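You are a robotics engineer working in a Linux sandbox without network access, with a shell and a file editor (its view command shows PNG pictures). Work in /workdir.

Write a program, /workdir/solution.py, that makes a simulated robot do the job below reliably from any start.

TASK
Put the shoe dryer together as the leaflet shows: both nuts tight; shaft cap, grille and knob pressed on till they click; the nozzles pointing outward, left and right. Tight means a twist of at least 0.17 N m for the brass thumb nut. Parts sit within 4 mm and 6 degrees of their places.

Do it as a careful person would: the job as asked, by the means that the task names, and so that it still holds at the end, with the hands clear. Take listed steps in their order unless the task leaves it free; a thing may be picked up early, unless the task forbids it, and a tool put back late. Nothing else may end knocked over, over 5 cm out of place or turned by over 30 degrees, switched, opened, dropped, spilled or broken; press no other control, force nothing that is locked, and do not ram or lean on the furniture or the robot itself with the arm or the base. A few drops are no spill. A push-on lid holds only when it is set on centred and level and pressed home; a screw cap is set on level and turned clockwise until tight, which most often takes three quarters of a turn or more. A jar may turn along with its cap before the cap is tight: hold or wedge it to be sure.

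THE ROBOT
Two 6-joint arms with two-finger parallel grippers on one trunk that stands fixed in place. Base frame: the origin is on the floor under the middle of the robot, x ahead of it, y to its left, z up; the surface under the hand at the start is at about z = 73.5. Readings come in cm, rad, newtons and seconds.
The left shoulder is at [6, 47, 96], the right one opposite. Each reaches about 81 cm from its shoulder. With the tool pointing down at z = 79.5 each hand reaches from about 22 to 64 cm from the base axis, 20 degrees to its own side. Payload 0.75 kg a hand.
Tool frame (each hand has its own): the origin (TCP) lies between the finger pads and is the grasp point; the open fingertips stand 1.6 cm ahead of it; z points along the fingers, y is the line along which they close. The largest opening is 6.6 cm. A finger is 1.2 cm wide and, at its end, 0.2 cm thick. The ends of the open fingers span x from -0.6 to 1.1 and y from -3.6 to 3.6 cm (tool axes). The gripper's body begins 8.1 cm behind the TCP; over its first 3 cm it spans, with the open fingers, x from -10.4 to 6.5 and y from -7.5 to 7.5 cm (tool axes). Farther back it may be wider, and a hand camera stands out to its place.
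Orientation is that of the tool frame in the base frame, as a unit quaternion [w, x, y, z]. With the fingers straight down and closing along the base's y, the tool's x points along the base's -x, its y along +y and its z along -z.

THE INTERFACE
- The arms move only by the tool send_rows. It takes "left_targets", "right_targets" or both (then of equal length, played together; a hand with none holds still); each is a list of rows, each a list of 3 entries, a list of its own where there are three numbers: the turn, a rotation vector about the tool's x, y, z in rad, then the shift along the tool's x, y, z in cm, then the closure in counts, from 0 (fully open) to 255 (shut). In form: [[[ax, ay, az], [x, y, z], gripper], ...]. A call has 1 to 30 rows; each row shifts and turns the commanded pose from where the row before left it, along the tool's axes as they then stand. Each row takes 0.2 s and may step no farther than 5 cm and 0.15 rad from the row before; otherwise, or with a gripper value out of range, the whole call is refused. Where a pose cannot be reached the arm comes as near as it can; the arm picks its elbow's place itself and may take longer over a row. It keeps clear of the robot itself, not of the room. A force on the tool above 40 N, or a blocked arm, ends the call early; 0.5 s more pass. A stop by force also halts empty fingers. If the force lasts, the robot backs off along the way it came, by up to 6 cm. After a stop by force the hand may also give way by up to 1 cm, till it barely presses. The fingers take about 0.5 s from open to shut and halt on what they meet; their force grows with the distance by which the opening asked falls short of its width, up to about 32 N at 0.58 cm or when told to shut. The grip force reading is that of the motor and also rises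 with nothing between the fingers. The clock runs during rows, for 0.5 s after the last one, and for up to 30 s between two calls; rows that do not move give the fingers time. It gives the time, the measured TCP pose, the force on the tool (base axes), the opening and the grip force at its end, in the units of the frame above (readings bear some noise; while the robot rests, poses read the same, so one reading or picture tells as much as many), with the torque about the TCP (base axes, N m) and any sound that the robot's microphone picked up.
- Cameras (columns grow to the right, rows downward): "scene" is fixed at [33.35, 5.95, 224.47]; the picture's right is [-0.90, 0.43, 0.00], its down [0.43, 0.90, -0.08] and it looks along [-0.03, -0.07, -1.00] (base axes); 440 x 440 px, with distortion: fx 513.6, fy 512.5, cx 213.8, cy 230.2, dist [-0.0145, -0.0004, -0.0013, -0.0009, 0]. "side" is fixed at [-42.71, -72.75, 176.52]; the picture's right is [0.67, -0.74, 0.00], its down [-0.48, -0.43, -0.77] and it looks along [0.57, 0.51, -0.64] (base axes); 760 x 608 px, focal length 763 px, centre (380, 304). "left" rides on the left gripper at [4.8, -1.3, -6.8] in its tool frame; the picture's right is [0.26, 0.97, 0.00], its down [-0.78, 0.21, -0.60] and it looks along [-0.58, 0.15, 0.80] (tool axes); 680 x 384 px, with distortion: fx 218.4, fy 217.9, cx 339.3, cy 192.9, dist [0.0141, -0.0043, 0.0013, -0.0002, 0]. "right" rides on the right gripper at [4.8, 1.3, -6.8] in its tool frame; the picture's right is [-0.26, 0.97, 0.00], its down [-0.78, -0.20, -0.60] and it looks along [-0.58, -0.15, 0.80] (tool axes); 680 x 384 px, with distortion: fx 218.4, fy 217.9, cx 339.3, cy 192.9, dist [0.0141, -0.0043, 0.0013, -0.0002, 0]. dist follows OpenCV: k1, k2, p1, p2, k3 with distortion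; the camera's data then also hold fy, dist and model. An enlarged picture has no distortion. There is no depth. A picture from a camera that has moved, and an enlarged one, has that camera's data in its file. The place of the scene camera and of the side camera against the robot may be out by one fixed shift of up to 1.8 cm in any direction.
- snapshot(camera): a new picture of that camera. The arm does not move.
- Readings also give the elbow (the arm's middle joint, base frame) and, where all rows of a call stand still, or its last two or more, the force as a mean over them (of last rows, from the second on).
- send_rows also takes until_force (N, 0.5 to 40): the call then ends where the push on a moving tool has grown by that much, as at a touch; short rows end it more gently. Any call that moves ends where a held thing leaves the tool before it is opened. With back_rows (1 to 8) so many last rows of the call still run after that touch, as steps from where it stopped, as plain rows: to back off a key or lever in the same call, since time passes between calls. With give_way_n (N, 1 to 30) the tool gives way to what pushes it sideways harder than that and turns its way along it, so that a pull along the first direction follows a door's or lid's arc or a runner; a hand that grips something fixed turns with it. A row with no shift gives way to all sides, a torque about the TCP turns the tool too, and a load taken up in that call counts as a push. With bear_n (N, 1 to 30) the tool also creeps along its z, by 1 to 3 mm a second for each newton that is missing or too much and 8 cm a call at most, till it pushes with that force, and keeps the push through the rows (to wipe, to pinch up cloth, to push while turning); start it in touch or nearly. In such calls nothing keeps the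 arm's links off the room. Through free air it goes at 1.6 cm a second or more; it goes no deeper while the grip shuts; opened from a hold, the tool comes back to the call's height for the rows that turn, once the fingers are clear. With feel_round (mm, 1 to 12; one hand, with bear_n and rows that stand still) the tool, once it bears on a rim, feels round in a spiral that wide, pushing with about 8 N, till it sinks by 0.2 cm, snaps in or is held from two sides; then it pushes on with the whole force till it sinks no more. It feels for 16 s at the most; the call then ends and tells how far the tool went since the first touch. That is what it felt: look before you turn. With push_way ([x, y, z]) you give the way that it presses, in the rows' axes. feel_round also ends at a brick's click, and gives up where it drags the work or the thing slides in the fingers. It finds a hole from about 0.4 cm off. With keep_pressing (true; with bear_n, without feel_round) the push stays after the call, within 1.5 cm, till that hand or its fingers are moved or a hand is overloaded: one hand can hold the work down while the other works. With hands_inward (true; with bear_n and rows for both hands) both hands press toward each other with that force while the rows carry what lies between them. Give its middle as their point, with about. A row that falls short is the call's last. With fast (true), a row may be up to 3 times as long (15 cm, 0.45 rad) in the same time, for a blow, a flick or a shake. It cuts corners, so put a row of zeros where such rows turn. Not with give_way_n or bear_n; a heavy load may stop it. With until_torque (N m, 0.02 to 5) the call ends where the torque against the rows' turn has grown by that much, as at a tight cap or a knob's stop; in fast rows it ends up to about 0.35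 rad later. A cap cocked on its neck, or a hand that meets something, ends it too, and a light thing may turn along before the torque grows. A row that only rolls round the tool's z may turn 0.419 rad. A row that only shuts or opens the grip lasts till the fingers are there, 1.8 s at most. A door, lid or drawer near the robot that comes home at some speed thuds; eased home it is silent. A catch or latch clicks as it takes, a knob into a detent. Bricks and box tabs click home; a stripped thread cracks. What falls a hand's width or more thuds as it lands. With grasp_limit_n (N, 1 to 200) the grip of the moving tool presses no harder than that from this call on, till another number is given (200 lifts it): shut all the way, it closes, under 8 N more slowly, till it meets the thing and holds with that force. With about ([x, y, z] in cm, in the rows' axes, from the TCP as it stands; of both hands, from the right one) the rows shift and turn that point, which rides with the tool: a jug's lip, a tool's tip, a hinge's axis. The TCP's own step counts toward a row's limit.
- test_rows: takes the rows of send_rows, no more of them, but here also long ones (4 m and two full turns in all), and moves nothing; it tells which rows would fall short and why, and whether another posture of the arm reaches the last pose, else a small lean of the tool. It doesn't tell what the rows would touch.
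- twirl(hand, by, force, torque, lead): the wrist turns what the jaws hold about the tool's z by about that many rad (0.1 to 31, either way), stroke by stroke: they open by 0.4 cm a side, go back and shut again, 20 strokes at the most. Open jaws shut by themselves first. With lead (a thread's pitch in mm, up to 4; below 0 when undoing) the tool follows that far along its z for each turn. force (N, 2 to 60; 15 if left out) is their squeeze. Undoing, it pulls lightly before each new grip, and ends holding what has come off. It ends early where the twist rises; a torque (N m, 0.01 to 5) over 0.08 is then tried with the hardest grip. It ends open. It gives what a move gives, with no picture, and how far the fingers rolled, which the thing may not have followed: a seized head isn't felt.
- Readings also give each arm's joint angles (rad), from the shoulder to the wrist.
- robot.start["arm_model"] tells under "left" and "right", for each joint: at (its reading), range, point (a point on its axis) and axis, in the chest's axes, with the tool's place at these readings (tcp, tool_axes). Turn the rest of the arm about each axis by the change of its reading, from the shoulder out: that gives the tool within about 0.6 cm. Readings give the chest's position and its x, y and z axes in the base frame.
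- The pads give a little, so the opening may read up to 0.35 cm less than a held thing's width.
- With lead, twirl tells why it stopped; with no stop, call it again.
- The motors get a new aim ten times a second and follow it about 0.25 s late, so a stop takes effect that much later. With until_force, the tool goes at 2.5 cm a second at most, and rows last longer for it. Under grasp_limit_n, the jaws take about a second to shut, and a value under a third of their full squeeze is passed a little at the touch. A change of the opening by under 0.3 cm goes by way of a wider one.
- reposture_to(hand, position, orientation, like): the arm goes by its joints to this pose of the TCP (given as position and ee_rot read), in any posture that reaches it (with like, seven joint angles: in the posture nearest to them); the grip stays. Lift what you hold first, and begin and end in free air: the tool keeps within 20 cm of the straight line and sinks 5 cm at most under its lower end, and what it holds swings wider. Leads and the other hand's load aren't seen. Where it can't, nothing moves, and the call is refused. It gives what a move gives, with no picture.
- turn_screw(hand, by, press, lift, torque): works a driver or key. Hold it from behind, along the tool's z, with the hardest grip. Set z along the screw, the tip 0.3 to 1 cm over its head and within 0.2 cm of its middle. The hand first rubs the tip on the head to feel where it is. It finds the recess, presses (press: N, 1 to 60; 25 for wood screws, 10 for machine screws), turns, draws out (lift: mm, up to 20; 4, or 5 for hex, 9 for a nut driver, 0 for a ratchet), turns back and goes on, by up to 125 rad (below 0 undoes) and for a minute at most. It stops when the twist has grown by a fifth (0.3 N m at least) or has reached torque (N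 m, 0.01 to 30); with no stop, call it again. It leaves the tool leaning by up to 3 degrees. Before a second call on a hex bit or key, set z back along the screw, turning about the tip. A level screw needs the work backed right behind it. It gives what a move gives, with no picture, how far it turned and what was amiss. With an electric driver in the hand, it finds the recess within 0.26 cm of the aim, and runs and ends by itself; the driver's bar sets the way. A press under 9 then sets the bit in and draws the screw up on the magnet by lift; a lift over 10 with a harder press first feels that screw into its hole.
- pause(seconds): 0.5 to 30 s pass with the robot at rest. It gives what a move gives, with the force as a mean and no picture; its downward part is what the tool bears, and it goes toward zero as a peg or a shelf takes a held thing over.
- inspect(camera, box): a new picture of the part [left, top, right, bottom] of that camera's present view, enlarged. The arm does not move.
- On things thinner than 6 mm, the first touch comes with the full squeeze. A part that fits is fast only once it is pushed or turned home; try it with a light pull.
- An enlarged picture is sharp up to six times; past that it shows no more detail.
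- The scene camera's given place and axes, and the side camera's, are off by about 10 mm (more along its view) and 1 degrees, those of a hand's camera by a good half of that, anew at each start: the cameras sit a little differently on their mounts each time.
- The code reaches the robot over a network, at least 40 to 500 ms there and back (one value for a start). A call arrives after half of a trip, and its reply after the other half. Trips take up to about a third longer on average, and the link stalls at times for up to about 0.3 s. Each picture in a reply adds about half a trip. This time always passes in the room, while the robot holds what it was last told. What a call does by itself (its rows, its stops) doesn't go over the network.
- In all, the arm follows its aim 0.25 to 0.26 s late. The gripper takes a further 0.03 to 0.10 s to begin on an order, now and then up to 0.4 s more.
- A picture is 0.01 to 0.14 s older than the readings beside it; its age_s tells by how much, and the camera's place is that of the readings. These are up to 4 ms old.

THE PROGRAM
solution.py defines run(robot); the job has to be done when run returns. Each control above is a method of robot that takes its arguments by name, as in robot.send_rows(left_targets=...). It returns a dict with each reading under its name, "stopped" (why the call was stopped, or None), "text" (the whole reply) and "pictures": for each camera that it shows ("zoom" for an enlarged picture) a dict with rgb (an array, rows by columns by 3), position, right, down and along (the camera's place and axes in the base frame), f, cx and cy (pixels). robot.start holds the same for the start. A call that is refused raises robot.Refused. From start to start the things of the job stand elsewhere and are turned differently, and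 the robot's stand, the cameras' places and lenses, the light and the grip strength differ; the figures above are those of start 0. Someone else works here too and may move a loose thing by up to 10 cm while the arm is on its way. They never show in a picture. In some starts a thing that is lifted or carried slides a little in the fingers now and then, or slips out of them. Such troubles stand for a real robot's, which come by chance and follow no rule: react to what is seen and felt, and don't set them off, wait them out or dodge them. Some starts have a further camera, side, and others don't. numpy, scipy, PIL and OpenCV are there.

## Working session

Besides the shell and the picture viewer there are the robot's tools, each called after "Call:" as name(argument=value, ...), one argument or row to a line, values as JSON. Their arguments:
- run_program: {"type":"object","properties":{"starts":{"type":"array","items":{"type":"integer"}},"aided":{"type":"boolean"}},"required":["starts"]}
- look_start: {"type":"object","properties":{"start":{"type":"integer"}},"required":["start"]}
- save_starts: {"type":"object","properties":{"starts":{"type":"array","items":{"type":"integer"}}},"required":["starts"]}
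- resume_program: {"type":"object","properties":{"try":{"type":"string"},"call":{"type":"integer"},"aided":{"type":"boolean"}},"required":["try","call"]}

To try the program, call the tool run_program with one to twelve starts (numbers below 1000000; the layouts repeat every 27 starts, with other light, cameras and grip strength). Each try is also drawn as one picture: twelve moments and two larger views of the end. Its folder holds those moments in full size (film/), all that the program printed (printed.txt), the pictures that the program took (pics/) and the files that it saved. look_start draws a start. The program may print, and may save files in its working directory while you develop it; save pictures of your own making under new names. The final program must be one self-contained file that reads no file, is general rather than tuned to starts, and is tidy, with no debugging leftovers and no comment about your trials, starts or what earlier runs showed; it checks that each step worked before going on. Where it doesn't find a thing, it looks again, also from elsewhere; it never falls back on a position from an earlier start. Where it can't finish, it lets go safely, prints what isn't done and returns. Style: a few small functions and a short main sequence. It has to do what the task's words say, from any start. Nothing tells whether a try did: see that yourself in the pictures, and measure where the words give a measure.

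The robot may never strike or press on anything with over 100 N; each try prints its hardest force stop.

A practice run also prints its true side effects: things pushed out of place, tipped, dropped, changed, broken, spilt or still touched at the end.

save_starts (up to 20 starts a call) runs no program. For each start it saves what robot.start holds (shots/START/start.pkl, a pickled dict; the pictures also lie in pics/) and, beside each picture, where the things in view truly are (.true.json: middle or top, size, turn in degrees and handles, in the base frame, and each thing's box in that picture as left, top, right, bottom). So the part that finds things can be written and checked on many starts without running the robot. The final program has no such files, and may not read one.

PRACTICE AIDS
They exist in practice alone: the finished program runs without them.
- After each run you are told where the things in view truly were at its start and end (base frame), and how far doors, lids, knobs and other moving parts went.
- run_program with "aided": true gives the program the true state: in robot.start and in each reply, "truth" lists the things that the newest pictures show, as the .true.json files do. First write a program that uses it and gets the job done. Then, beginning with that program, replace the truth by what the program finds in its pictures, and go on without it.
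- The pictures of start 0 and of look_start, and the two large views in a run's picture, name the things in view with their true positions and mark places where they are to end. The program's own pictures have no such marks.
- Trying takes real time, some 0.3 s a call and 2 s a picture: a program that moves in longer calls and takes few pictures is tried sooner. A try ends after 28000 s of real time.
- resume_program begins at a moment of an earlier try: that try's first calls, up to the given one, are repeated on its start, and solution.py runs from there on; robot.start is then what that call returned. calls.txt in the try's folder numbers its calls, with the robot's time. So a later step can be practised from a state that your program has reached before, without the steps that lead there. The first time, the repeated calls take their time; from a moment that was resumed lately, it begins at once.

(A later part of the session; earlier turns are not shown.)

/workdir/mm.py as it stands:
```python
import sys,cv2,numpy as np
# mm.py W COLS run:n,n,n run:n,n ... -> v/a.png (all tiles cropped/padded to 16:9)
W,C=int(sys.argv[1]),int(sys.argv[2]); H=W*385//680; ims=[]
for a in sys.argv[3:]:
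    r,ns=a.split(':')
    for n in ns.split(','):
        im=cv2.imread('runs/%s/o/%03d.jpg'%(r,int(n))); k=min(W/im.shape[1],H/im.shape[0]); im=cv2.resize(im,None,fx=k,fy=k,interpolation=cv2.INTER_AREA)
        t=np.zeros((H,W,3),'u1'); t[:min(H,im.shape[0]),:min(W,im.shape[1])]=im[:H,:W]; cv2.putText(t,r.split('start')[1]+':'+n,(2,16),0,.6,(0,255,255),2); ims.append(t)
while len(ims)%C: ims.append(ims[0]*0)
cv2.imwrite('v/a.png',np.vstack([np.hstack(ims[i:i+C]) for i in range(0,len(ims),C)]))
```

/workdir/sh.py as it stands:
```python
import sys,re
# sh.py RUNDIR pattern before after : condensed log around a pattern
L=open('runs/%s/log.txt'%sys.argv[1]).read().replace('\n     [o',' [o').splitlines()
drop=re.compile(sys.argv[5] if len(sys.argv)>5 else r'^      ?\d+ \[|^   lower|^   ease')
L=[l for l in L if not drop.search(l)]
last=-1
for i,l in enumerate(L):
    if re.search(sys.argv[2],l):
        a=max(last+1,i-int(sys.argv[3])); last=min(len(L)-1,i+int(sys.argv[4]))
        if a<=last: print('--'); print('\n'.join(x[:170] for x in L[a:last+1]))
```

View /workdir/v/a.png

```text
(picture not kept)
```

```bash
cd /workdir && cat src/c_track.py src/f_find.py
```

```text
# ---------------------------------------------------------------- fitting shapes to pictures

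PAD = 48


class Lens:
    """A pinhole camera at a pose."""

    def __init__(self, picture, camera):
        self.f, self.centre = picture["f"], np.array([picture["cx"], picture["cy"]])
        self.size, self.camera, self.eye = np.array(picture["rgb"].shape[1::-1]), camera, camera[:3, 3]

    def local(self, points):
        return (points - self.camera[:3, 3]) @ self.camera[:3, :3]

    def pixels(self, points):
        p = self.local(points)
        return self.centre + self.f * p[..., :2] / np.maximum(p[..., 2:], 0.1)

    def inside(self, points, margin=3):
        at = self.pixels(points)
        return ((at > margin) & (at < self.size - 1 - margin)).all(-1) & (self.local(points)[..., 2] > 2)

    def on_level(self, pixels, z):
        """Where the rays of these pixels meet the height z."""
        flat_rays = (np.asarray(pixels, float) - self.centre) / self.f
        rays = flat_rays @ self.camera[:3, :2].T + self.camera[:3, 2]
        return self.camera[:3, 3] + rays * (z - self.camera[2, 3]) / np.minimum(rays[..., 2:], -0.05)


class View(Lens):
    """An undistorted picture, its camera's pose and the solids that block it."""

    def __init__(self, picture, camera, blockers=()):
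        super().__init__(picture, camera)
        self.rgb, self.blockers, self.maps = np.ascontiguousarray(picture["rgb"]), list(blockers), {}
        light = cv2.GaussianBlur(np.log(self.rgb.astype(np.float32) + 20), (0, 0), 0.9)
        gx, gy = (cv2.Sobel(light, -1, a, 1 - a, scale=1 / 8) for a in (1, 0))
        mean = np.full((1, 3), 1 / 3)
        self.tensor = cv2.merge([cv2.transform(g, mean) for g in (gx * gx, gx * gy, gy * gy)])
        self.slope = cv2.merge([cv2.transform(g, mean) for g in (gx, gy)])
        self.faint = max(0.018, 3.0 * math.sqrt(np.median(self.tensor[::4, ::4, 0])))

    def free(self, points):
        seen = self.inside(points)
        if seen.any():
            aim = unit(points[seen].mean(0) - self.eye)
            spread = math.acos(min(1, (unit(points[seen] - self.eye) @ aim).min()))
            for hull in self.blockers:
                way = hull.middle - self.eye
                far = math.sqrt(way @ way)
                if far < hull.radius or math.acos(min(1, way @ aim / far)) < spread + math.asin(hull.radius / far):
                    seen[seen] = ~hull.hides(points[seen], self.eye)
        return seen

    def visible(self, shape, T, most=1200):
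        """The contour samples of the shape at T (in its own frame) that this view shows."""
        eye = carry(inv(T), self.camera[:3, 3])
        rows = shape.contours(eye)
        rows = rows[self.free(carry(T, rows[:, :3]))]
        rows = rows[abs((unit(rows[:, :3] - eye) * rows[:, 3:6]).sum(1)) < 0.996]
        rows = rows[np.linspace(0, len(rows) - 1, min(len(rows), most)).astype(int)]
        for hull in shape.hulls:
            rows = rows[~hull.hides(rows[:, :3], eye)]
        return rows

    def project(self, rows, T):
        points = carry(T, rows[:, :3])
        at = self.pixels(points)
        along = unit(self.pixels(points + 0.01 * rows[:, 3:6] @ T[:3, :3].T) - at)
        return points, at, np.c_[-along[:, 1], along[:, 0]]

    def sample(self, image, at):
        at = at.astype(np.float32)
        return cv2.remap(image, at[..., 0], at[..., 1], cv2.INTER_LINEAR)

    def contrast(self, tensor, nx, ny):
        """Edge contrast across the normal (nx, ny), less that along it."""
        across = nx * nx * tensor[..., 0] + 2 * nx * ny * tensor[..., 1] + ny * ny * tensor[..., 2]
        along = tensor[..., 0] + tensor[..., 2] - across
        return np.sqrt(np.maximum(across - 3 * along, 0))

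    def nearest_edges(self, at, normals, shades, reach):
        """Per sample: the signed distance to the likeliest edge, and its strength."""
        steps = np.arange(-reach - 1, reach + 2)
        spots = at[:, None] + steps[:, None] * normals[:, None]
        along = 1.5 * np.c_[normals[:, 1], -normals[:, 0]][:, None]
        tensor = sum(self.sample(self.tensor, spots + k * along) for k in (-1, 0, 1)) / 3
        c = self.contrast(tensor, normals[:, :1], normals[:, 1:])
        left, mid, right = c[:, :-2], c[:, 1:-1], c[:, 2:]
        rise = (self.sample(self.slope, spots[:, 1:-1]) * normals[:, None]).sum(2) * shades[:, None]
        strength = (mid / (mid + 0.5 * self.faint)) ** 2 * ((mid > left) & (mid >= right) & (rise <= 0))
        best = np.arange(len(at)), (strength * np.exp(-(steps[1:-1] / (1.3 * reach)) ** 2)).argmax(1)
        fine = 0.5 * (left - right)[best] / np.minimum((left - 2 * mid + right)[best], -1e-9)
        return steps[1:-1][best[1]] + np.clip(fine, -0.5, 0.5), strength[best]

    def edge_maps(self, cell):
        """Coarse, padded maps of edge strength for eight directions."""
        if cell not in self.maps:
            maps = []
            for a in np.arange(8) * math.pi / 8:
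                c = self.contrast(self.tensor, math.cos(a), math.sin(a))
                c = cv2.dilate(c * c / (c * c + 2 * self.faint ** 2), np.ones((cell + 1, cell + 1)))
                maps.append(np.pad(cv2.GaussianBlur(c[cell // 2::cell, cell // 2::cell], (0, 0), 0.6), PAD))
            self.maps[cell] = maps
        return self.maps[cell]

    def best_shifts(self, shape, T, reach, count, paint=None):
        """Scores and poses, shifted across the view by up to reach cm, where the edges
        match best; with a paint mask, also where the body lies on that paint."""
        rows = self.visible(shape, T, 160)
        if len(rows) < 12:
            return []
        points, at, normals = self.project(rows, T)
        scale = self.f / self.local(points)[:, 2].mean()
        cell = int(np.clip(math.sqrt(reach * scale) / 2, 2, 8))
        n = min(math.ceil(reach * scale / cell), PAD - 2)
        maps, bins = self.edge_maps(cell), direction_bins(normals)
        corners = (at // cell).astype(int) + PAD - n
        score = sum(maps[b][v:v + 2 * n + 1, u:u + 2 * n + 1] for b, (u, v) in zip(bins, corners)) / len(at)
        if paint is not None:
            grid = cell * np.stack(np.meshgrid(*[np.arange(-n, n + 1)] * 2), -1).reshape(-1, 2)
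            body = self.sample(paint, self.pixels(carry(T, shape.body))[:, None] + grid)
            score *= body.mean(0).reshape(score.shape) ** 0.5
        peaks = np.argwhere(score == cv2.dilate(score, np.ones((5, 5))))
        peaks = peaks[np.argsort(-score[tuple(peaks.T)])[:count]]
        middle = points.mean(0)
        aims = middle + (peaks[:, ::-1] - n) @ self.camera[:3, :2].T * cell / scale
        return [(score[tuple(p)], pose(self.eye, between(middle - self.eye, aim - self.eye)) @ pose(-self.eye) @ T)
                for p, aim in zip(peaks, aims)]

    def best_slides(self, shape, T, reach):
        """Scores and poses, slid on the table by up to reach cm and turned, where the edges match best."""
        rows, maps, found = self.visible(shape, T, 120), np.array(self.edge_maps(6)), []
        steps = np.arange(-reach, reach + 0.1, 0.4)
        shifts = np.stack(np.meshgrid(steps, steps, [0]), -1).reshape(-1, 3)
        for yaw in np.arange(-2.5 * reach, 2.5 * reach + 1, 2.5) * DEG if len(rows) > 12 else []:
            S = T @ flat(0, 0, 0, yaw)
            points, _, normals = self.project(rows, S)
            at = np.clip(self.pixels(points + shifts[:, None]) // 6, -1, self.size // 6 + 1).astype(int) + PAD
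            score = maps[direction_bins(normals), at[..., 1], at[..., 0]].mean(1)
            found += [(score[k], shifted(S, shifts[k])) for k in np.argsort(-score)[:12]]
        return found


def direction_bins(normals):
    return np.round(np.arctan2(normals[:, 1], normals[:, 0]) * 8 / math.pi).astype(int) % 8


def distinct(guesses, count):
    """The best of these scored poses, without near repeats."""
    kept = []
    for score, T in sorted(guesses, key=lambda guess: -guess[0]):
        if len(kept) < count and all(norm(T[:3, 3] - S[:3, 3]) > 0.6 or norm(T[:3, :3] - S[:3, :3]) > 0.3 for _, S in kept):
            kept.append((score, T))
    return kept


class Fit:
    """A fitted pose, the share of its edges that were found, and its covariance about the middle."""

    def __init__(self, T, score=0.0, count=0, cover=np.eye(6) * 99, middle=(0, 0, 0)):
        self.T, self.score, self.count, self.cover, self.middle = T, score, count, cover, middle
        self.spread = np.sqrt(np.diag(cover))


def doubt(shift, tilt, axes=np.eye(3)):
    """Information matrix for a pose known to shift (cm) and tilt (degrees) along axes."""
    sigma = np.r_[np.broadcast_to(shift, 3), np.broadcast_to(tilt, 3) * DEG]
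    frame = np.kron(np.eye(2), axes)
    return frame @ np.diag(sigma ** -2.0) @ frame.T


def edge_equations(view, rows, T, pivot, reach):
    points, at, normals = view.project(rows, T)
    miss, strength = view.nearest_edges(at, normals, rows[:, 6], reach)
    p = view.local(points)
    pull = np.c_[normals, -(normals * p[:, :2]).sum(1) / p[:, 2]] * (view.f / p[:, 2:]) @ view.camera[:3, :3].T
    return np.c_[pull, cross(points - pivot, pull)], miss, strength, view.f / p[:, 2]


def refine(shape, views, T, prior, information, reaches=(9, 6, 4, 3, 2, 2)):
    """Move T till the shape's edges lie on those of the views."""
    middle = shape.middle
    for k, reach in enumerate(reaches):
        if k % 2 == 0:
            seen = [(v, rows) for v in views for rows in [v.visible(shape, T)] if len(rows) > 5]
        if not seen:
            return Fit(T)
        pivot = carry(T, middle)
        parts = [edge_equations(v, rows, T, pivot, reach) for v, rows in seen]
        J, miss, strength, scale = (np.concatenate(p) for p in zip(*parts))
        noise = np.hypot(0.6, 0.012 * scale)
        drift, step = offset(T, prior, middle), np.zeros(6)
        for width in (0.6 * reach, 0.35 * reach, 0.2 * reach):
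            weight = strength / (1 + ((miss - J @ step) / np.hypot(width, noise)) ** 2) ** 2
            weight *= 0.15 / (noise ** 2 + 0.01 * reach ** 2)
            H = J.T @ (J * weight[:, None]) + information
            step = np.linalg.solve(H, J.T @ (weight * miss) - information @ drift)
        T = nudged(T, step, pivot)
    score = np.mean(strength * np.exp(-0.5 * ((miss - J @ step) / (1.6 * noise)) ** 2))
    return Fit(T, score, len(miss), inv(H), middle)


def locate(shape, views, prior, information, reach=0.0, tries=3):
    """The best fit within about reach cm of the prior pose."""
    starts = [prior] + ([T for _, T in views[0].best_shifts(shape, prior, reach, tries)] if reach else [])
    fits = [refine(shape, views, T, prior, information) for T in starts]
    most = max(f.count for f in fits)
    return max(fits, key=lambda f: f.score * min(1, f.count / (0.6 * most + 1)))


# ---------------------------------------------------------------- finding things

TINTS = {  # hue, saturation and brightness, measured against the table's wood
    "orange": ((-74, -48), (0.65, 9), (-9, 9)),
    "yellow": ((-100, -73), (0.52, 9), (-9, 9)),
    "red": ((-46, -15), (0.42, 9), (-9, 9)),
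    "green": ((-195, -150), (0.1, 9), (-9, 9)),
    "blue": ((-250, -210), (0.15, 9), (-9, 9)),
    "white": ((-270, 90), (0, 0.24), (0.15, 9)),
    "glare": ((-270, 90), (0, 0.6), (0.45, 9)),
    "grey": ((-270, 90), (0, 0.2), (-9, 0.2)),
    "black": ((-270, 90), (0, 0.45), (-9, -0.75)),
    "beech": ((-75, -50), (0.375, 0.62), (-0.15, 9)),
}

Kind = collections.namedtuple("Kind", "count tints yaws foot least")
KINDS = {
    "housing": Kind(1, "grey black", range(0, 180, 6), FEET, 0.22),
    "lid": Kind(1, "white", range(0, 180, 6), 0, 0.17),
    "long tube": Kind(2, "grey black", [0], 0, 0.33),
    "nozzle": Kind(4, "orange", range(0, 360, 24), 0, 0.2),
    "short tube": Kind(2, "grey black", [0], 0, 0.38),
    "filter": Kind(2, "blue white", range(0, 180, 15), 0.6, 0.42),
    "pot": Kind(2, "green white", [0], 0, 0.27),
    "fan": Kind(1, "yellow", [0], 0, 0.35),
    "grille": Kind(1, "grey black", [0], 0, 0.38),
    "nut": Kind(2, "yellow white glare", [0], 0, 0.4),
    "knob": Kind(1, "white", [0], 0, 0.3),
    "cap": Kind(1, "red", [0], 0, 0.42),
    "rack": Kind(1, "beech", range(0, 180, 6), 0, 0.17),
}
FALLEN = {  # which of its own directions points down when a thing does not stand
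    "nozzle": [(0.05, 0.977, 0.207), (0.05, -0.977, 0.207), (-0.4, 0, 0.92)],
    "long tube": [(1, 0, 0)], "short tube": [(1, 0, 0)], "pot": [(1, 0, 0)],
}
ANY_WAY = [(math.sin(a) * math.cos(b), math.sin(a) * math.sin(b), -math.cos(a))
           for a, count in ((0.3, 6), (1.2, 10), (1.65, 12), (2.1, 10), (2.6, 6)) for b in np.arange(count) * 2 * math.pi / count]
BENCH = (17.5, 81), (-72, 66)


def table_grid(spacing, x=BENCH[0], y=BENCH[1], z=TABLE):
    return np.stack(np.meshgrid(np.arange(*x, spacing), np.arange(*y, spacing), [z], indexing="ij"), -1)[:, :, 0]


class Survey(View):
    """A wide view that is searched by colour and shape."""

    def __init__(self, picture, camera, blockers=()):
        super().__init__(picture, camera, blockers)
        self.open = np.ones(self.rgb.shape[:2], np.uint8)
        self.backdrop = np.zeros(self.open.shape, bool)
        self.claim(self.blockers)
        light = np.log(cv2.GaussianBlur(self.rgb.astype(np.float32), (0, 0), 0.8) + 8)
        grid = table_grid(1.5, (26, 66)).reshape(-1, 3)
        seen = self.sample(light, self.pixels(grid[self.free(grid)])[None])[0]
        warmth = seen[:, 0] - seen[:, 2]
        red, green, blue = cv2.split(light - np.median(seen[warmth >= np.quantile(warmth, 0.35)], 0).astype(np.float32))
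        a, b = red - green + 0.17, blue - (red + green) / 2 - 0.3
        self.strange = np.hypot(a - 0.17, b + 0.3)
        colour = cv2.merge([(np.degrees(np.arctan2(b, a)) + 270) % 360 - 270, np.hypot(a, b), (red + green + blue) / 3])
        self.masks = {name: cv2.inRange(colour, *zip(*ranges)) // 255 for name, ranges in TINTS.items()}
        self.edge, self.level, self.ghosts = BENCH[0][0], 0.0, []

    def claim(self, hulls):
        """Keep later searches off these solids."""
        for hull in hulls:
            if self.local(hull.corners)[:, 2].min() > 0.5:
                cv2.fillConvexPoly(self.open, cv2.convexHull(self.pixels(hull.corners).round().astype(np.int32)), 0)

    def paint(self, tints):
        mask = functools.reduce(cv2.max, [self.masks[name] for name in tints.split()])
        return (mask * self.open * ~self.backdrop).astype(np.float32)

    def from_above(self, image, grid):
        return self.sample(image, self.pixels(grid)) * self.inside(grid)

    def table_edge(self):
        """How near to the robot the table's wood comes."""
        grid = table_grid(0.5, (15, 40), (-50, 50))
        strange = np.quantile(self.sample(self.strange, self.pixels(grid)), 0.3, axis=1)
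        return grid[np.argmax(strange < 0.06), 0, 0]

    def claim_backdrop(self):
        """Keep later searches off the wall, the leaflet and other broad things."""
        scale = self.f / (self.eye[2] - TABLE)
        other = cv2.morphologyEx((self.strange > 0.15).astype(np.uint8), cv2.MORPH_OPEN, np.ones((3, 3)))
        other = cv2.morphologyEx(other, cv2.MORPH_CLOSE, np.ones((round(scale),) * 2)) * self.open
        core = cv2.distanceTransform(other, cv2.DIST_L2, 3) > 4.5 * scale
        self.backdrop = (cv2.distanceTransform((~core).astype(np.uint8), cv2.DIST_L2, 3) < 7 * scale) & (other > 0)

    def blobs(self, paint, radius, z, near, count):
        """Places at the height z where patches of paint of about this radius lie."""
        grid = table_grid(0.4, z=z)
        top = self.from_above(paint, grid) * (grid[..., 0] > self.edge - 1)
        size = radius / 0.4
        blob = cv2.GaussianBlur(top, (0, 0), 0.45 * size) - 0.9 * cv2.GaussianBlur(top, (0, 0), 1.1 * size)
        blob *= np.interp(abs(grid[..., 1]), (46, 54), (1, 0.6 if radius < 1.3 else 0.9))
        if near is not None:
            blob *= norm(grid[..., :2] - near[0][:2], axis=2) < near[1]
        least = max(0.03, 0.2 * blob.max())
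        while count and blob.max() > least:
            row, column = np.unravel_index(blob.argmax(), blob.shape)
            cv2.circle(blob, (int(column), int(row)), int(5 + 0.6 * size), 0, -1)
            count -= 1
            yield grid[row, column]

    def search(self, kind, downs, near):
        """Likely fits of this kind of thing, resting in these ways; near is a place and a distance."""
        shape, paint, guesses = SHAPES[kind], self.paint(KINDS[kind].tints), []
        girth = np.ptp(shape.corners, axis=0).prod() ** (1 / 3) / 2 * (1.5 if shape.radius > 10 else 1)
        spare = 2 if shape.radius > 10 else 7 if kind in ("nozzle", "filter") else 18
        reach, propped = 1.5 + (0.8 if "tube" in kind else 0.45) * shape.radius, downs is ANY_WAY
        for down in downs:
            rest = resting(kind, pose(axes=between(np.array(down), -UP)), self.level or None)
            middle = carry(rest, shape.middle)
            for place in self.blobs(paint, girth, middle[2], near, 4 if propped else 3 * KINDS[kind].count + spare):
                found = []
                for yaw in KINDS[kind].yaws if down[2] == -1 else range(0, 360, 24):
                    T = flat(*place, yaw * DEG) @ pose(-middle) @ rest
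                    found += [(score, self.grounded(kind, S, T)) for score, S
                              in self.best_shifts(shape, T, reach, 2, paint)]
                guesses += distinct(found, 3)
        guesses = distinct(guesses, 60 if propped else 5 * KINDS[kind].count + spare - 2)
        slips = (0, -7.1, 7.1) if kind == "rack" else [0]
        fits = [refine(shape, [self], T, T, self.unsure(kind, T)) for _, S in guesses for x in slips for T in [S @ flat(x, 0, 0)]]
        for fit in fits:
            fit.score *= 0.8 if propped else 1
        return [self.facing(kind, fit) for fit in fits] if kind in ("housing", "lid") else fits

    def unsure(self, kind, T):
        if self.level:
            return doubt((3, 3, 1), (10, 10, 30))
        if kind == "nozzle":
            return doubt((3, 3, 0.3), (3, 3, 30) if T[2, 2] > 0.99 else (8, 8, 30))
        return doubt((3, 3, 0.02), (0.05, 0.05, 10))

    def facing(self, kind, fit):
        """Of a fit and its half turn, the one on which the timer's side is right."""
        ways = [fit.T, fit.T @ flat(0, 0, 0, math.pi)]
        T = max(ways, key=lambda T: refine(MARKS[kind], [self], T, T, doubt(0.05, 0.1), (3, 2)).score)
        return refine(SHAPES[kind], [self], T, T, self.unsure(kind, T), (3, 2))

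    def grounded(self, kind, seen, rest):
        """The attitude rest, moved level to where the pose seen lies in the picture."""
        middle = carry(rest, SHAPES[kind].middle)
        return shifted(rest, self.on_level(self.pixels(carry(seen, SHAPES[kind].middle)), middle[2]) - middle)

    def merit(self, kind, fit, paint):
        share = self.sample(paint, self.pixels(carry(fit.T, SHAPES[kind].body))[None]).mean()
        if kind == "rack":
            share = 0.5 + 0.2 * share
        elif kind in ("nut", "knob"):
            hole = refine(MARKS["nut"], [self], fit.T, fit.T, doubt(0.08, 0.1), (3, 2)).score
            share = min(share, 0.35 + 0.6 * (hole if kind == "nut" else 1 - hole))
        elif kind == "long tube":
            share *= np.interp(angle_between(self.eye - fit.T[:3, 3], fit.T[:3, 2]), (0.05, 0.16), (0.58, 1))
        belied = sum(ghost.kind == kind and norm(ghost.T[:3, 3] - fit.T[:3, 3]) < 1.5 for ghost in self.ghosts)
        return fit.score * min(1, share / 0.7) * min(1, fit.count / 45) * 0.75 ** belied

    def take(self, kind, count, near=None):
        """Up to count poses of this kind of thing, standing or else fallen; they are claimed."""
        fits = self.search(kind, [-UP] + FALLEN["nozzle"] * (kind == "nozzle"), near)
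        found = self.choose(kind, count, fits, 0.47 if kind == "nozzle" else KINDS[kind].least)
        if len(found) < count and kind in FALLEN:
            fits += self.search(kind, ANY_WAY if kind == "nozzle" else FALLEN[kind], near)
            found += self.choose(kind, count - len(found), fits, KINDS[kind].least)
        return found

    def choose(self, kind, count, fits, least):
        found = []
        while fits and len(found) < count:
            paint = self.paint(KINDS[kind].tints)
            merits = [self.merit(kind, fit, paint) * (1 - 0.002 * abs(fit.T[1, 3])) for fit in fits]
            if max(merits) < least:
                break
            found.append(fits[np.argmax(merits)].T)
            print("  found", kind, round(max(merits), 2), found[-1][:3, 3], round(found[-1][2, 2], 2))  #dbg
            hulls = [hull.moved(found[-1]) for hull in SHAPES[kind].hulls]
            self.claim(hulls)
            self.blockers += hulls
        return found

    def clutter(self, grid):
        """Over a grid on the table: guessed heights of what is not known, and where the wood is bare."""
        cell = grid[1, 0, 0] - grid[0, 0, 0]
        seen = cv2.erode(self.from_above(self.open, grid), np.ones((round(1.4 / cell),) * 2))
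        seen &= grid[..., 0] > self.edge + 1
        other = (self.from_above(self.strange, grid) > 0.13) * seen
        other = cv2.morphologyEx(other, cv2.MORPH_OPEN, np.ones((round(0.8 / cell),) * 2))
        depth = cell * cv2.distanceTransform(cv2.morphologyEx(other, cv2.MORPH_CLOSE, np.ones((7, 7))), cv2.DIST_L2, 3)
        broad = self.from_above(self.backdrop.astype(np.uint8), grid) * seen
        heights = np.where(broad, 4 * cv2.dilate(depth, np.ones((round(4 / cell),) * 2)), 4 * depth).clip(0, 32)
        return (TABLE - 0.1 + heights).astype(np.float32), self.inside(grid) & (grid[..., 0] > self.edge + 1)


def resting(kind, T, foot=None):
    """T, raised or lowered till the thing stands on the table."""
    foot = -0.2 if kind == "nozzle" and T[2, 2] < 0.5 else KINDS[kind].foot if foot is None else foot
    return shifted(T, UP * (TABLE + foot - carry(T, SHAPES[kind].corners)[:, 2].min()))
```

```bash
cd /workdir && D='^      ?\d+ \[|^   lower|AUDIT|found|ease'; python sh.py 030_start29 "nut is not where" 4 6 "$D" | cut -c1-140;  python sh.py 030_start36 "nut is not where" 3 0 "$D" | cut -c1-140; python sh.py 030_start36 "nozzle has swung" 7 26 "$D" | cut -c1-140; python sh.py 030_start43 "nozzle has swung" 32 0 "$D" | cut -c1-140
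```

```text
--
== done nut call 511 cpu 114 wall 914
MOVE nut left True 2.3 [25.63 12.67 75.45] [-0. -0. -1.] [31.99  7.06 80.7 ]
  travel left [25.63 12.67 79.66] risk 0.7 21
  track nut 0.07 130 [ 2.37 -1.71  0.67] [-0.    0.02  0.  ] [o120] c513
Trouble: the nut is not where it was
  travel left [ 24.  66. 106.] risk 1.2 35
  housing 0.59 966 [-0.06 -0.04 -0.03] [-0.03  0.01  0.01] [o121] c524
MOVE nut left True 1.9 [22.65  5.79 75.45] [-0. -0. -1.] [31.99  7.06 80.7 ]
  travel left [22.65  5.79 79.66] risk 1.4 38
  track nut 0.48 145 [0.18 0.06 0.25] [ 0.03  0.03 -0.  ] [o123] c527
  track nut 0.44 144 [ 0.    0.03 -0.  ] [-0.09  0.05  0.03] [o124] c529
--
  travel right [ 24.01 -30.51  79.66] risk 1.1 31
  track nut 0.59 144 [0.65 0.49 0.31] [ 0.    0.04 -0.  ] [o144] c685
  track nut 0.03 144 [-1.23 -0.69 -0.6 ] [ 0.  0. -0.] [o145] c687
Trouble: the nut is not where it was
--
== done long tube call 1069 cpu 236 wall 1807
MOVE nozzle right True 4.7 [ 45.13 -33.56  77.2 ] [-0.43 -0.29 -0.86] [37.66  9.43 86.  ]
  travel right [ 47.72 -31.81  83.42] risk 0.5 13
  track nozzle 0.67 131 [ 0.02  0.26 -0.24] [ 0.48 -0.42 -1.15] [o236] c1071
  track nozzle 0.66 129 [ 0.04 -0.02 -0.03] [-0.05 -0.33  0.19] [o237] c1073
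  at pick [ 0.11 -0.06  0.11]
  hold 0.72 126 3.27 [ -1.11  -0.09  -0.48   3.38 -33.86  -3.61] [o238] c1079
Trouble: the nozzle has swung round in the fingers
  travel right [ 54.93 -27.74  80.38] risk 0.4 11
  hold 0.65 120 3.29 [-0.04 -0.02  0.02  0.86 -0.56 -0.08] [o239] c1081
  track nozzle 0.16 99 [-1.22  1.9   0.35] [0.15 3.32 1.85] [o240] c1093
Trouble: the nozzle did not stay where it was put
  travel right [ 24. -66. 106.] risk 0.7 20
  housing 0.92 197 [-0.02  0.06  0.  ] [ 0.   -0.   -0.01] [o241] c1103
MOVE nozzle right True 10.9 [ 35.85 -30.79  76.26] [-0.61  0.05 -0.79] [37.66  9.43 86.  ]
  travel right [ 39.38 -31.06  81.88] risk 0.8 22
  track nozzle 0.71 140 [ 0.03  0.08 -0.13] [ 1.54 -0.78 -1.42] [o243] c1105
  track nozzle 0.71 139 [-0.06 -0.03 -0.06] [ 0.02  0.12 -0.05] [o244] c1107
  at pick [ 0.04  0.09 -0.06]
  hold 0.67 69 3.2 [ 0.09  0.07 -0.11  0.49  0.58 -0.31] [o245] c1113
  travel right [37.53  8.71 93.94] risk 1.2 36
  housing 0.92 13 [-0.14 -0.01  0.07] [0.02 0.01 0.04] [o246] c1116
  hold 0.65 70 3.2 [-0.12  0.06 -0.13 -0.07 -2.   -0.79] [o247] c1117
  seat 0.0 0 [0. 0. 0.] load off [-0.35 -0.15  4.87 -3.26 -1.03  1.28] [o248] c1117
  hold 0.65 70 3.2 [-0.03  0.01 -0.03 -0.04 -0.74 -0.23] [o249] c1119
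  seat 0.0 0 [0. 0. 0.] load off [ 0.58 -0.47  3.15 -0.74  0.01 -0.48] [o250] c1119
  hold 0.7 68 3.2 [-0.02 -0.01 -0.04  0.02 -0.76  0.09] [o251] c1140
   in 0.0 [-0.    0.01  1.  ]
  housing 0.74 148 [-0.11  0.06  0.08] [-0.14  0.11  0.03] [o252] c1144
  track nozzle 0.69 123 [ 0.01  0.05 -0.16] [-0.56 -0.07 -0.58] [o253] c1145
  FINAL nozzle False [ 0.15  0.21 -0.19 -0.9  -0.08 -0.91]
== done nozzle call 1145 cpu 255 wall 1927
MOVE nozzle right True 6.1 [ 57.63 -42.55  76.2 ] [ 0.26  0.65 -0.72] [29.62  8.82 92.  ]
  travel right [ 55.9  -46.78  81.89] risk 1.9 53
--
  hold 0.74 123 3.27 [ 0.01  0.01 -0.01 -0.06  0.03  0.07] [o302] c1327
   in 0.09 [-0.01 -0.01  1.  ]
  housing 0.84 52 [ 0.01  0.14 -0.04] [-0.03 -0.01 -0.17] [o303] c1331
  track nozzle 0.7 118 [ 0.04  0.03 -0.09] [-1.16  0.82  1.14] [o304] c1332
  FINAL nozzle False [ 0.01  0.16 -0.16 -0.75  0.19  1.16]
== done nozzle call 1332 cpu 364 wall 2313
MOVE nozzle right True 10.4 [ 33.6  -23.86  76.66] [ 0.03 -0.77 -0.64] [33.24 18.21 86.  ]
  travel left [ 24.  66. 106.] risk 1.2 36
  travel right [ 33.44 -19.77  81.06] risk 1.6 41
  track nozzle 0.71 126 [-0.26 -0.6  -0.14] [-2.41  1.35 -0.55] [o305] c1337
  track nozzle 0.69 126 [-0.    0.06  0.05] [ 0.62  0.27 -0.17] [o306] c1339
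  at pick [-0.06 -0.05  0.06]
  hold 0.79 93 3.25 [ 0.09 -0.08 -0.26 -0.08  1.45 -0.18] [o307] c1345
  travel right [33.23 18.15 94.5 ] risk 1.9 52
  housing 0.0 0 [0. 0. 0.] [0. 0. 0.] [o308] c1348
  hold 0.8 93 3.24 [ 0.01  0.    0.   -0.26 -0.02 -0.03] [o309] c1349
  seat 0.61 88 [0.09 0.32 0.04] load off [-0.48 -0.23  6.19  0.46 -0.98  1.1 ] [o310] c1349
  hold 0.77 93 3.24 [ 0.01  0.01  0.01 -0.39 -0.18  0.03] [o311] c1351
  seat 0.56 107 [ 0.1   0.05 -0.1 ] load off [ 0.09  0.08  2.9  -0.48  0.45 -0.3 ] [o312] c1351
  travel right [33.22 18.16 94.53] risk 0.5 7
  housing 0.0 0 [0. 0. 0.] [0. 0. 0.] [o313] c1361
  hold 0.79 117 3.16 [ -0.23  -0.01   0.18   0.02 -10.25  -0.18] [o314] c1362
  seat 0.62 46 [0.1  0.12 0.02] load off [-0.18  0.23  6.92 11.66  0.27  0.68] [o315] c1362
  hold 0.78 117 3.16 [-0.01 -0.01  0.05  0.28 -0.6   0.18] [o316] c1364
  seat 0.69 88 [ 0.08  0.1  -0.11] load off [ 0.16 -0.36  2.71 -0.03  0.11 -0.87] [o317] c1364
  travel right [33.2  18.43 94.5 ] risk 0.4 10
  housing 0.72 31 [-0.27  0.2  -0.04] [-0.09  0.01  0.05] [o318] c1377
  hold 0.75 121 3.15 [-0.13  0.01  0.05 -0.12 -5.14  0.05] [o319] c1378
  seat 0.63 143 [ 0.18  0.32 -0.06] load off [-0.56 -0.46  4.8   5.73  0.47  0.27] [o320] c1378
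  hold 0.73 122 3.15 [-0.03 -0.05  0.01  0.77 -1.73 -0.25] [o321] c1380
  seat 0.69 95 [ 0.09  0.23 -0.16] load off [-1.1  -1.78  2.34  0.96  0.25 -0.39] [o322] c1380
  hold 0.43 121 2.87 [ -0.79   0.15   1.19   0.04 -42.87  -0.72] [o323] c1404
Trouble: the nozzle has swung round in the fingers
```

```bash
cd /workdir && python sh.py 030_start43 "o323" 62 0 'AUDIT|ease' | cut -c1-120 | awk 'NR<30 || NR%3==0'; rm -f v/a.png; python mm.py 540 3 030_start43:312,314,317,322,323 030_start36:237,238,239,240
```

```text
--
  travel right [33.23 18.15 94.5 ] risk 1.9 52
  housing 0.0 0 [0. 0. 0.] [0. 0. 0.] [o308] c1348
  hold 0.8 93 3.24 [ 0.01  0.    0.   -0.26 -0.02 -0.03] [o309] c1349
  seat 0.61 88 [0.09 0.32 0.04] load off [-0.48 -0.23  6.19  0.46 -0.98  1.1 ] [o310] c1349
  hold 0.77 93 3.24 [ 0.01  0.01  0.01 -0.39 -0.18  0.03] [o311] c1351
  seat 0.56 107 [ 0.1   0.05 -0.1 ] load off [ 0.09  0.08  2.9  -0.48  0.45 -0.3 ] [o312] c1351
      0 [0.09 0.08] 0.6 [-0.5 -1.5  0.7] [ 0.48 -0.45  0.3 ] [0. 0.]
      1 [0.11 0.09] 0.47 [1.  2.2 1.3] [ 0.37 -0.42  0.39] [0. 0.]
      2 [0.14 0.07] 0.3 [2.2 1.8 1. ] [ 0.37 -0.42  0.38] [0. 0.]
      3 [0.1  0.11] 0.01 [4.  4.9 6.1] [ 0.04 -0.76  0.64] [0. 0.]
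      4 [0.1  0.11] 0.01 [4.2 5.8 6.1] [-0.07 -0.73  0.74] [ 0.   -0.04]
      5 [ 0.03 -0.06] -0.05 [4.3 5.6 6.2] [-0.01 -0.66  0.75] [ 0.   -0.08]
      6 [ 0.01 -0.08] -0.05 [5.4 6.3 7. ] [-0.16 -0.67  0.74] [ 0.   -0.16]
      7 [-0.08 -0.19] -0.13 [4.6 6.6 6.8] [-0.05 -0.77  0.77] [ 0.  -0.2]
  travel right [33.22 18.16 94.53] risk 0.5 7
  housing 0.0 0 [0. 0. 0.] [0. 0. 0.] [o313] c1361
  hold 0.79 117 3.16 [ -0.23  -0.01   0.18   0.02 -10.25  -0.18] [o314] c1362
  seat 0.62 46 [0.1  0.12 0.02] load off [-0.18  0.23  6.92 11.66  0.27  0.68] [o315] c1362
  hold 0.78 117 3.16 [-0.01 -0.01  0.05  0.28 -0.6   0.18] [o316] c1364
  seat 0.69 88 [ 0.08  0.1  -0.11] load off [ 0.16 -0.36  2.71 -0.03  0.11 -0.87] [o317] c1364
      0 [ 0.16 -0.36] 0.41 [ 0.  -1.8  0.2] [ 0.03 -0.11  0.87] [ 0.  -0.2]
      1 [ 0.11 -0.27] 0.25 [-2.3 -2.4 -0.3] [ 0.31 -0.02  0.98] [ 0.  -0.2]
      2 [-0.07 -0.33] 0.29 [-1.9 -3.5  0.3] [ 0.47 -0.05  0.6 ] [ 0.  -0.2]
      3 [-0.11 -0.3 ] 0.19 [-1.1 -3.5  1.1] [0.47 0.01 0.44] [ 0.  -0.2]
      4 [-0.09 -0.24] 0.2 [-2.  -2.1  0.6] [0.39 0.08 0.49] [ 0.  -0.2]
      5 [-0.09 -0.24] 0.07 [-1.8 -2.9 -0.1] [0.36 0.16 0.23] [ 0.  -0.2]
      6 [-0.13 -0.19] -0.01 [1.3 2.  6.8] [0.14 0.02 0.32] [ 0.  -0.2]
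      7 [-0.14 -0.21] -0.01 [2.2 3.3 7.1] [0.18 0.12 0.25] [ 0.   -0.24]
      8 [-0.27 -0.61] -0.05 [5.1 7.8 7.3] [-0.06  0.24 -0.04] [-0.04  0.12]
  travel right [33.2  18.43 94.5 ] risk 0.4 10
  seat 0.63 143 [ 0.18  0.32 -0.06] load off [-0.56 -0.46  4.8   5.73  0.47  0.27] [o320] c1378
      0 [-1.1  -1.78] 0.04 [3.  3.2 5.7] [-0.96 -0.25  0.39] [ 0.04 -0.32]
      3 [-0.92 -1.93] 0.03 [ 0.3 -1.1  0.9] [-0.62 -0.04 -0.18] [ 0.04 -0.32]
      6 [-0.77 -1.84] 0.03 [-1.1 -2.4  6.5] [-1.07  0.22 -0.35] [ 0.04 -0.32]
   lower [-0.   -0.   -0.05] [2.  5.  0.2]
   lower [ 0.05 -0.07 -0.51] [ 1.7  2.8 -0.4]
   lower [ 0.12  0.08 -0.4 ] [-2.4 -4.8 -0.1]
   lower [ 0.23  0.35 -0.44] [-3.5 -8.6  3.1]
   lower [ 0.55  1.28 -0.19] [ -4.1 -12.5   6.6]
   lower [ 0.33  0.04 -1.56] [ 3.2  4.9 -0.4]
```

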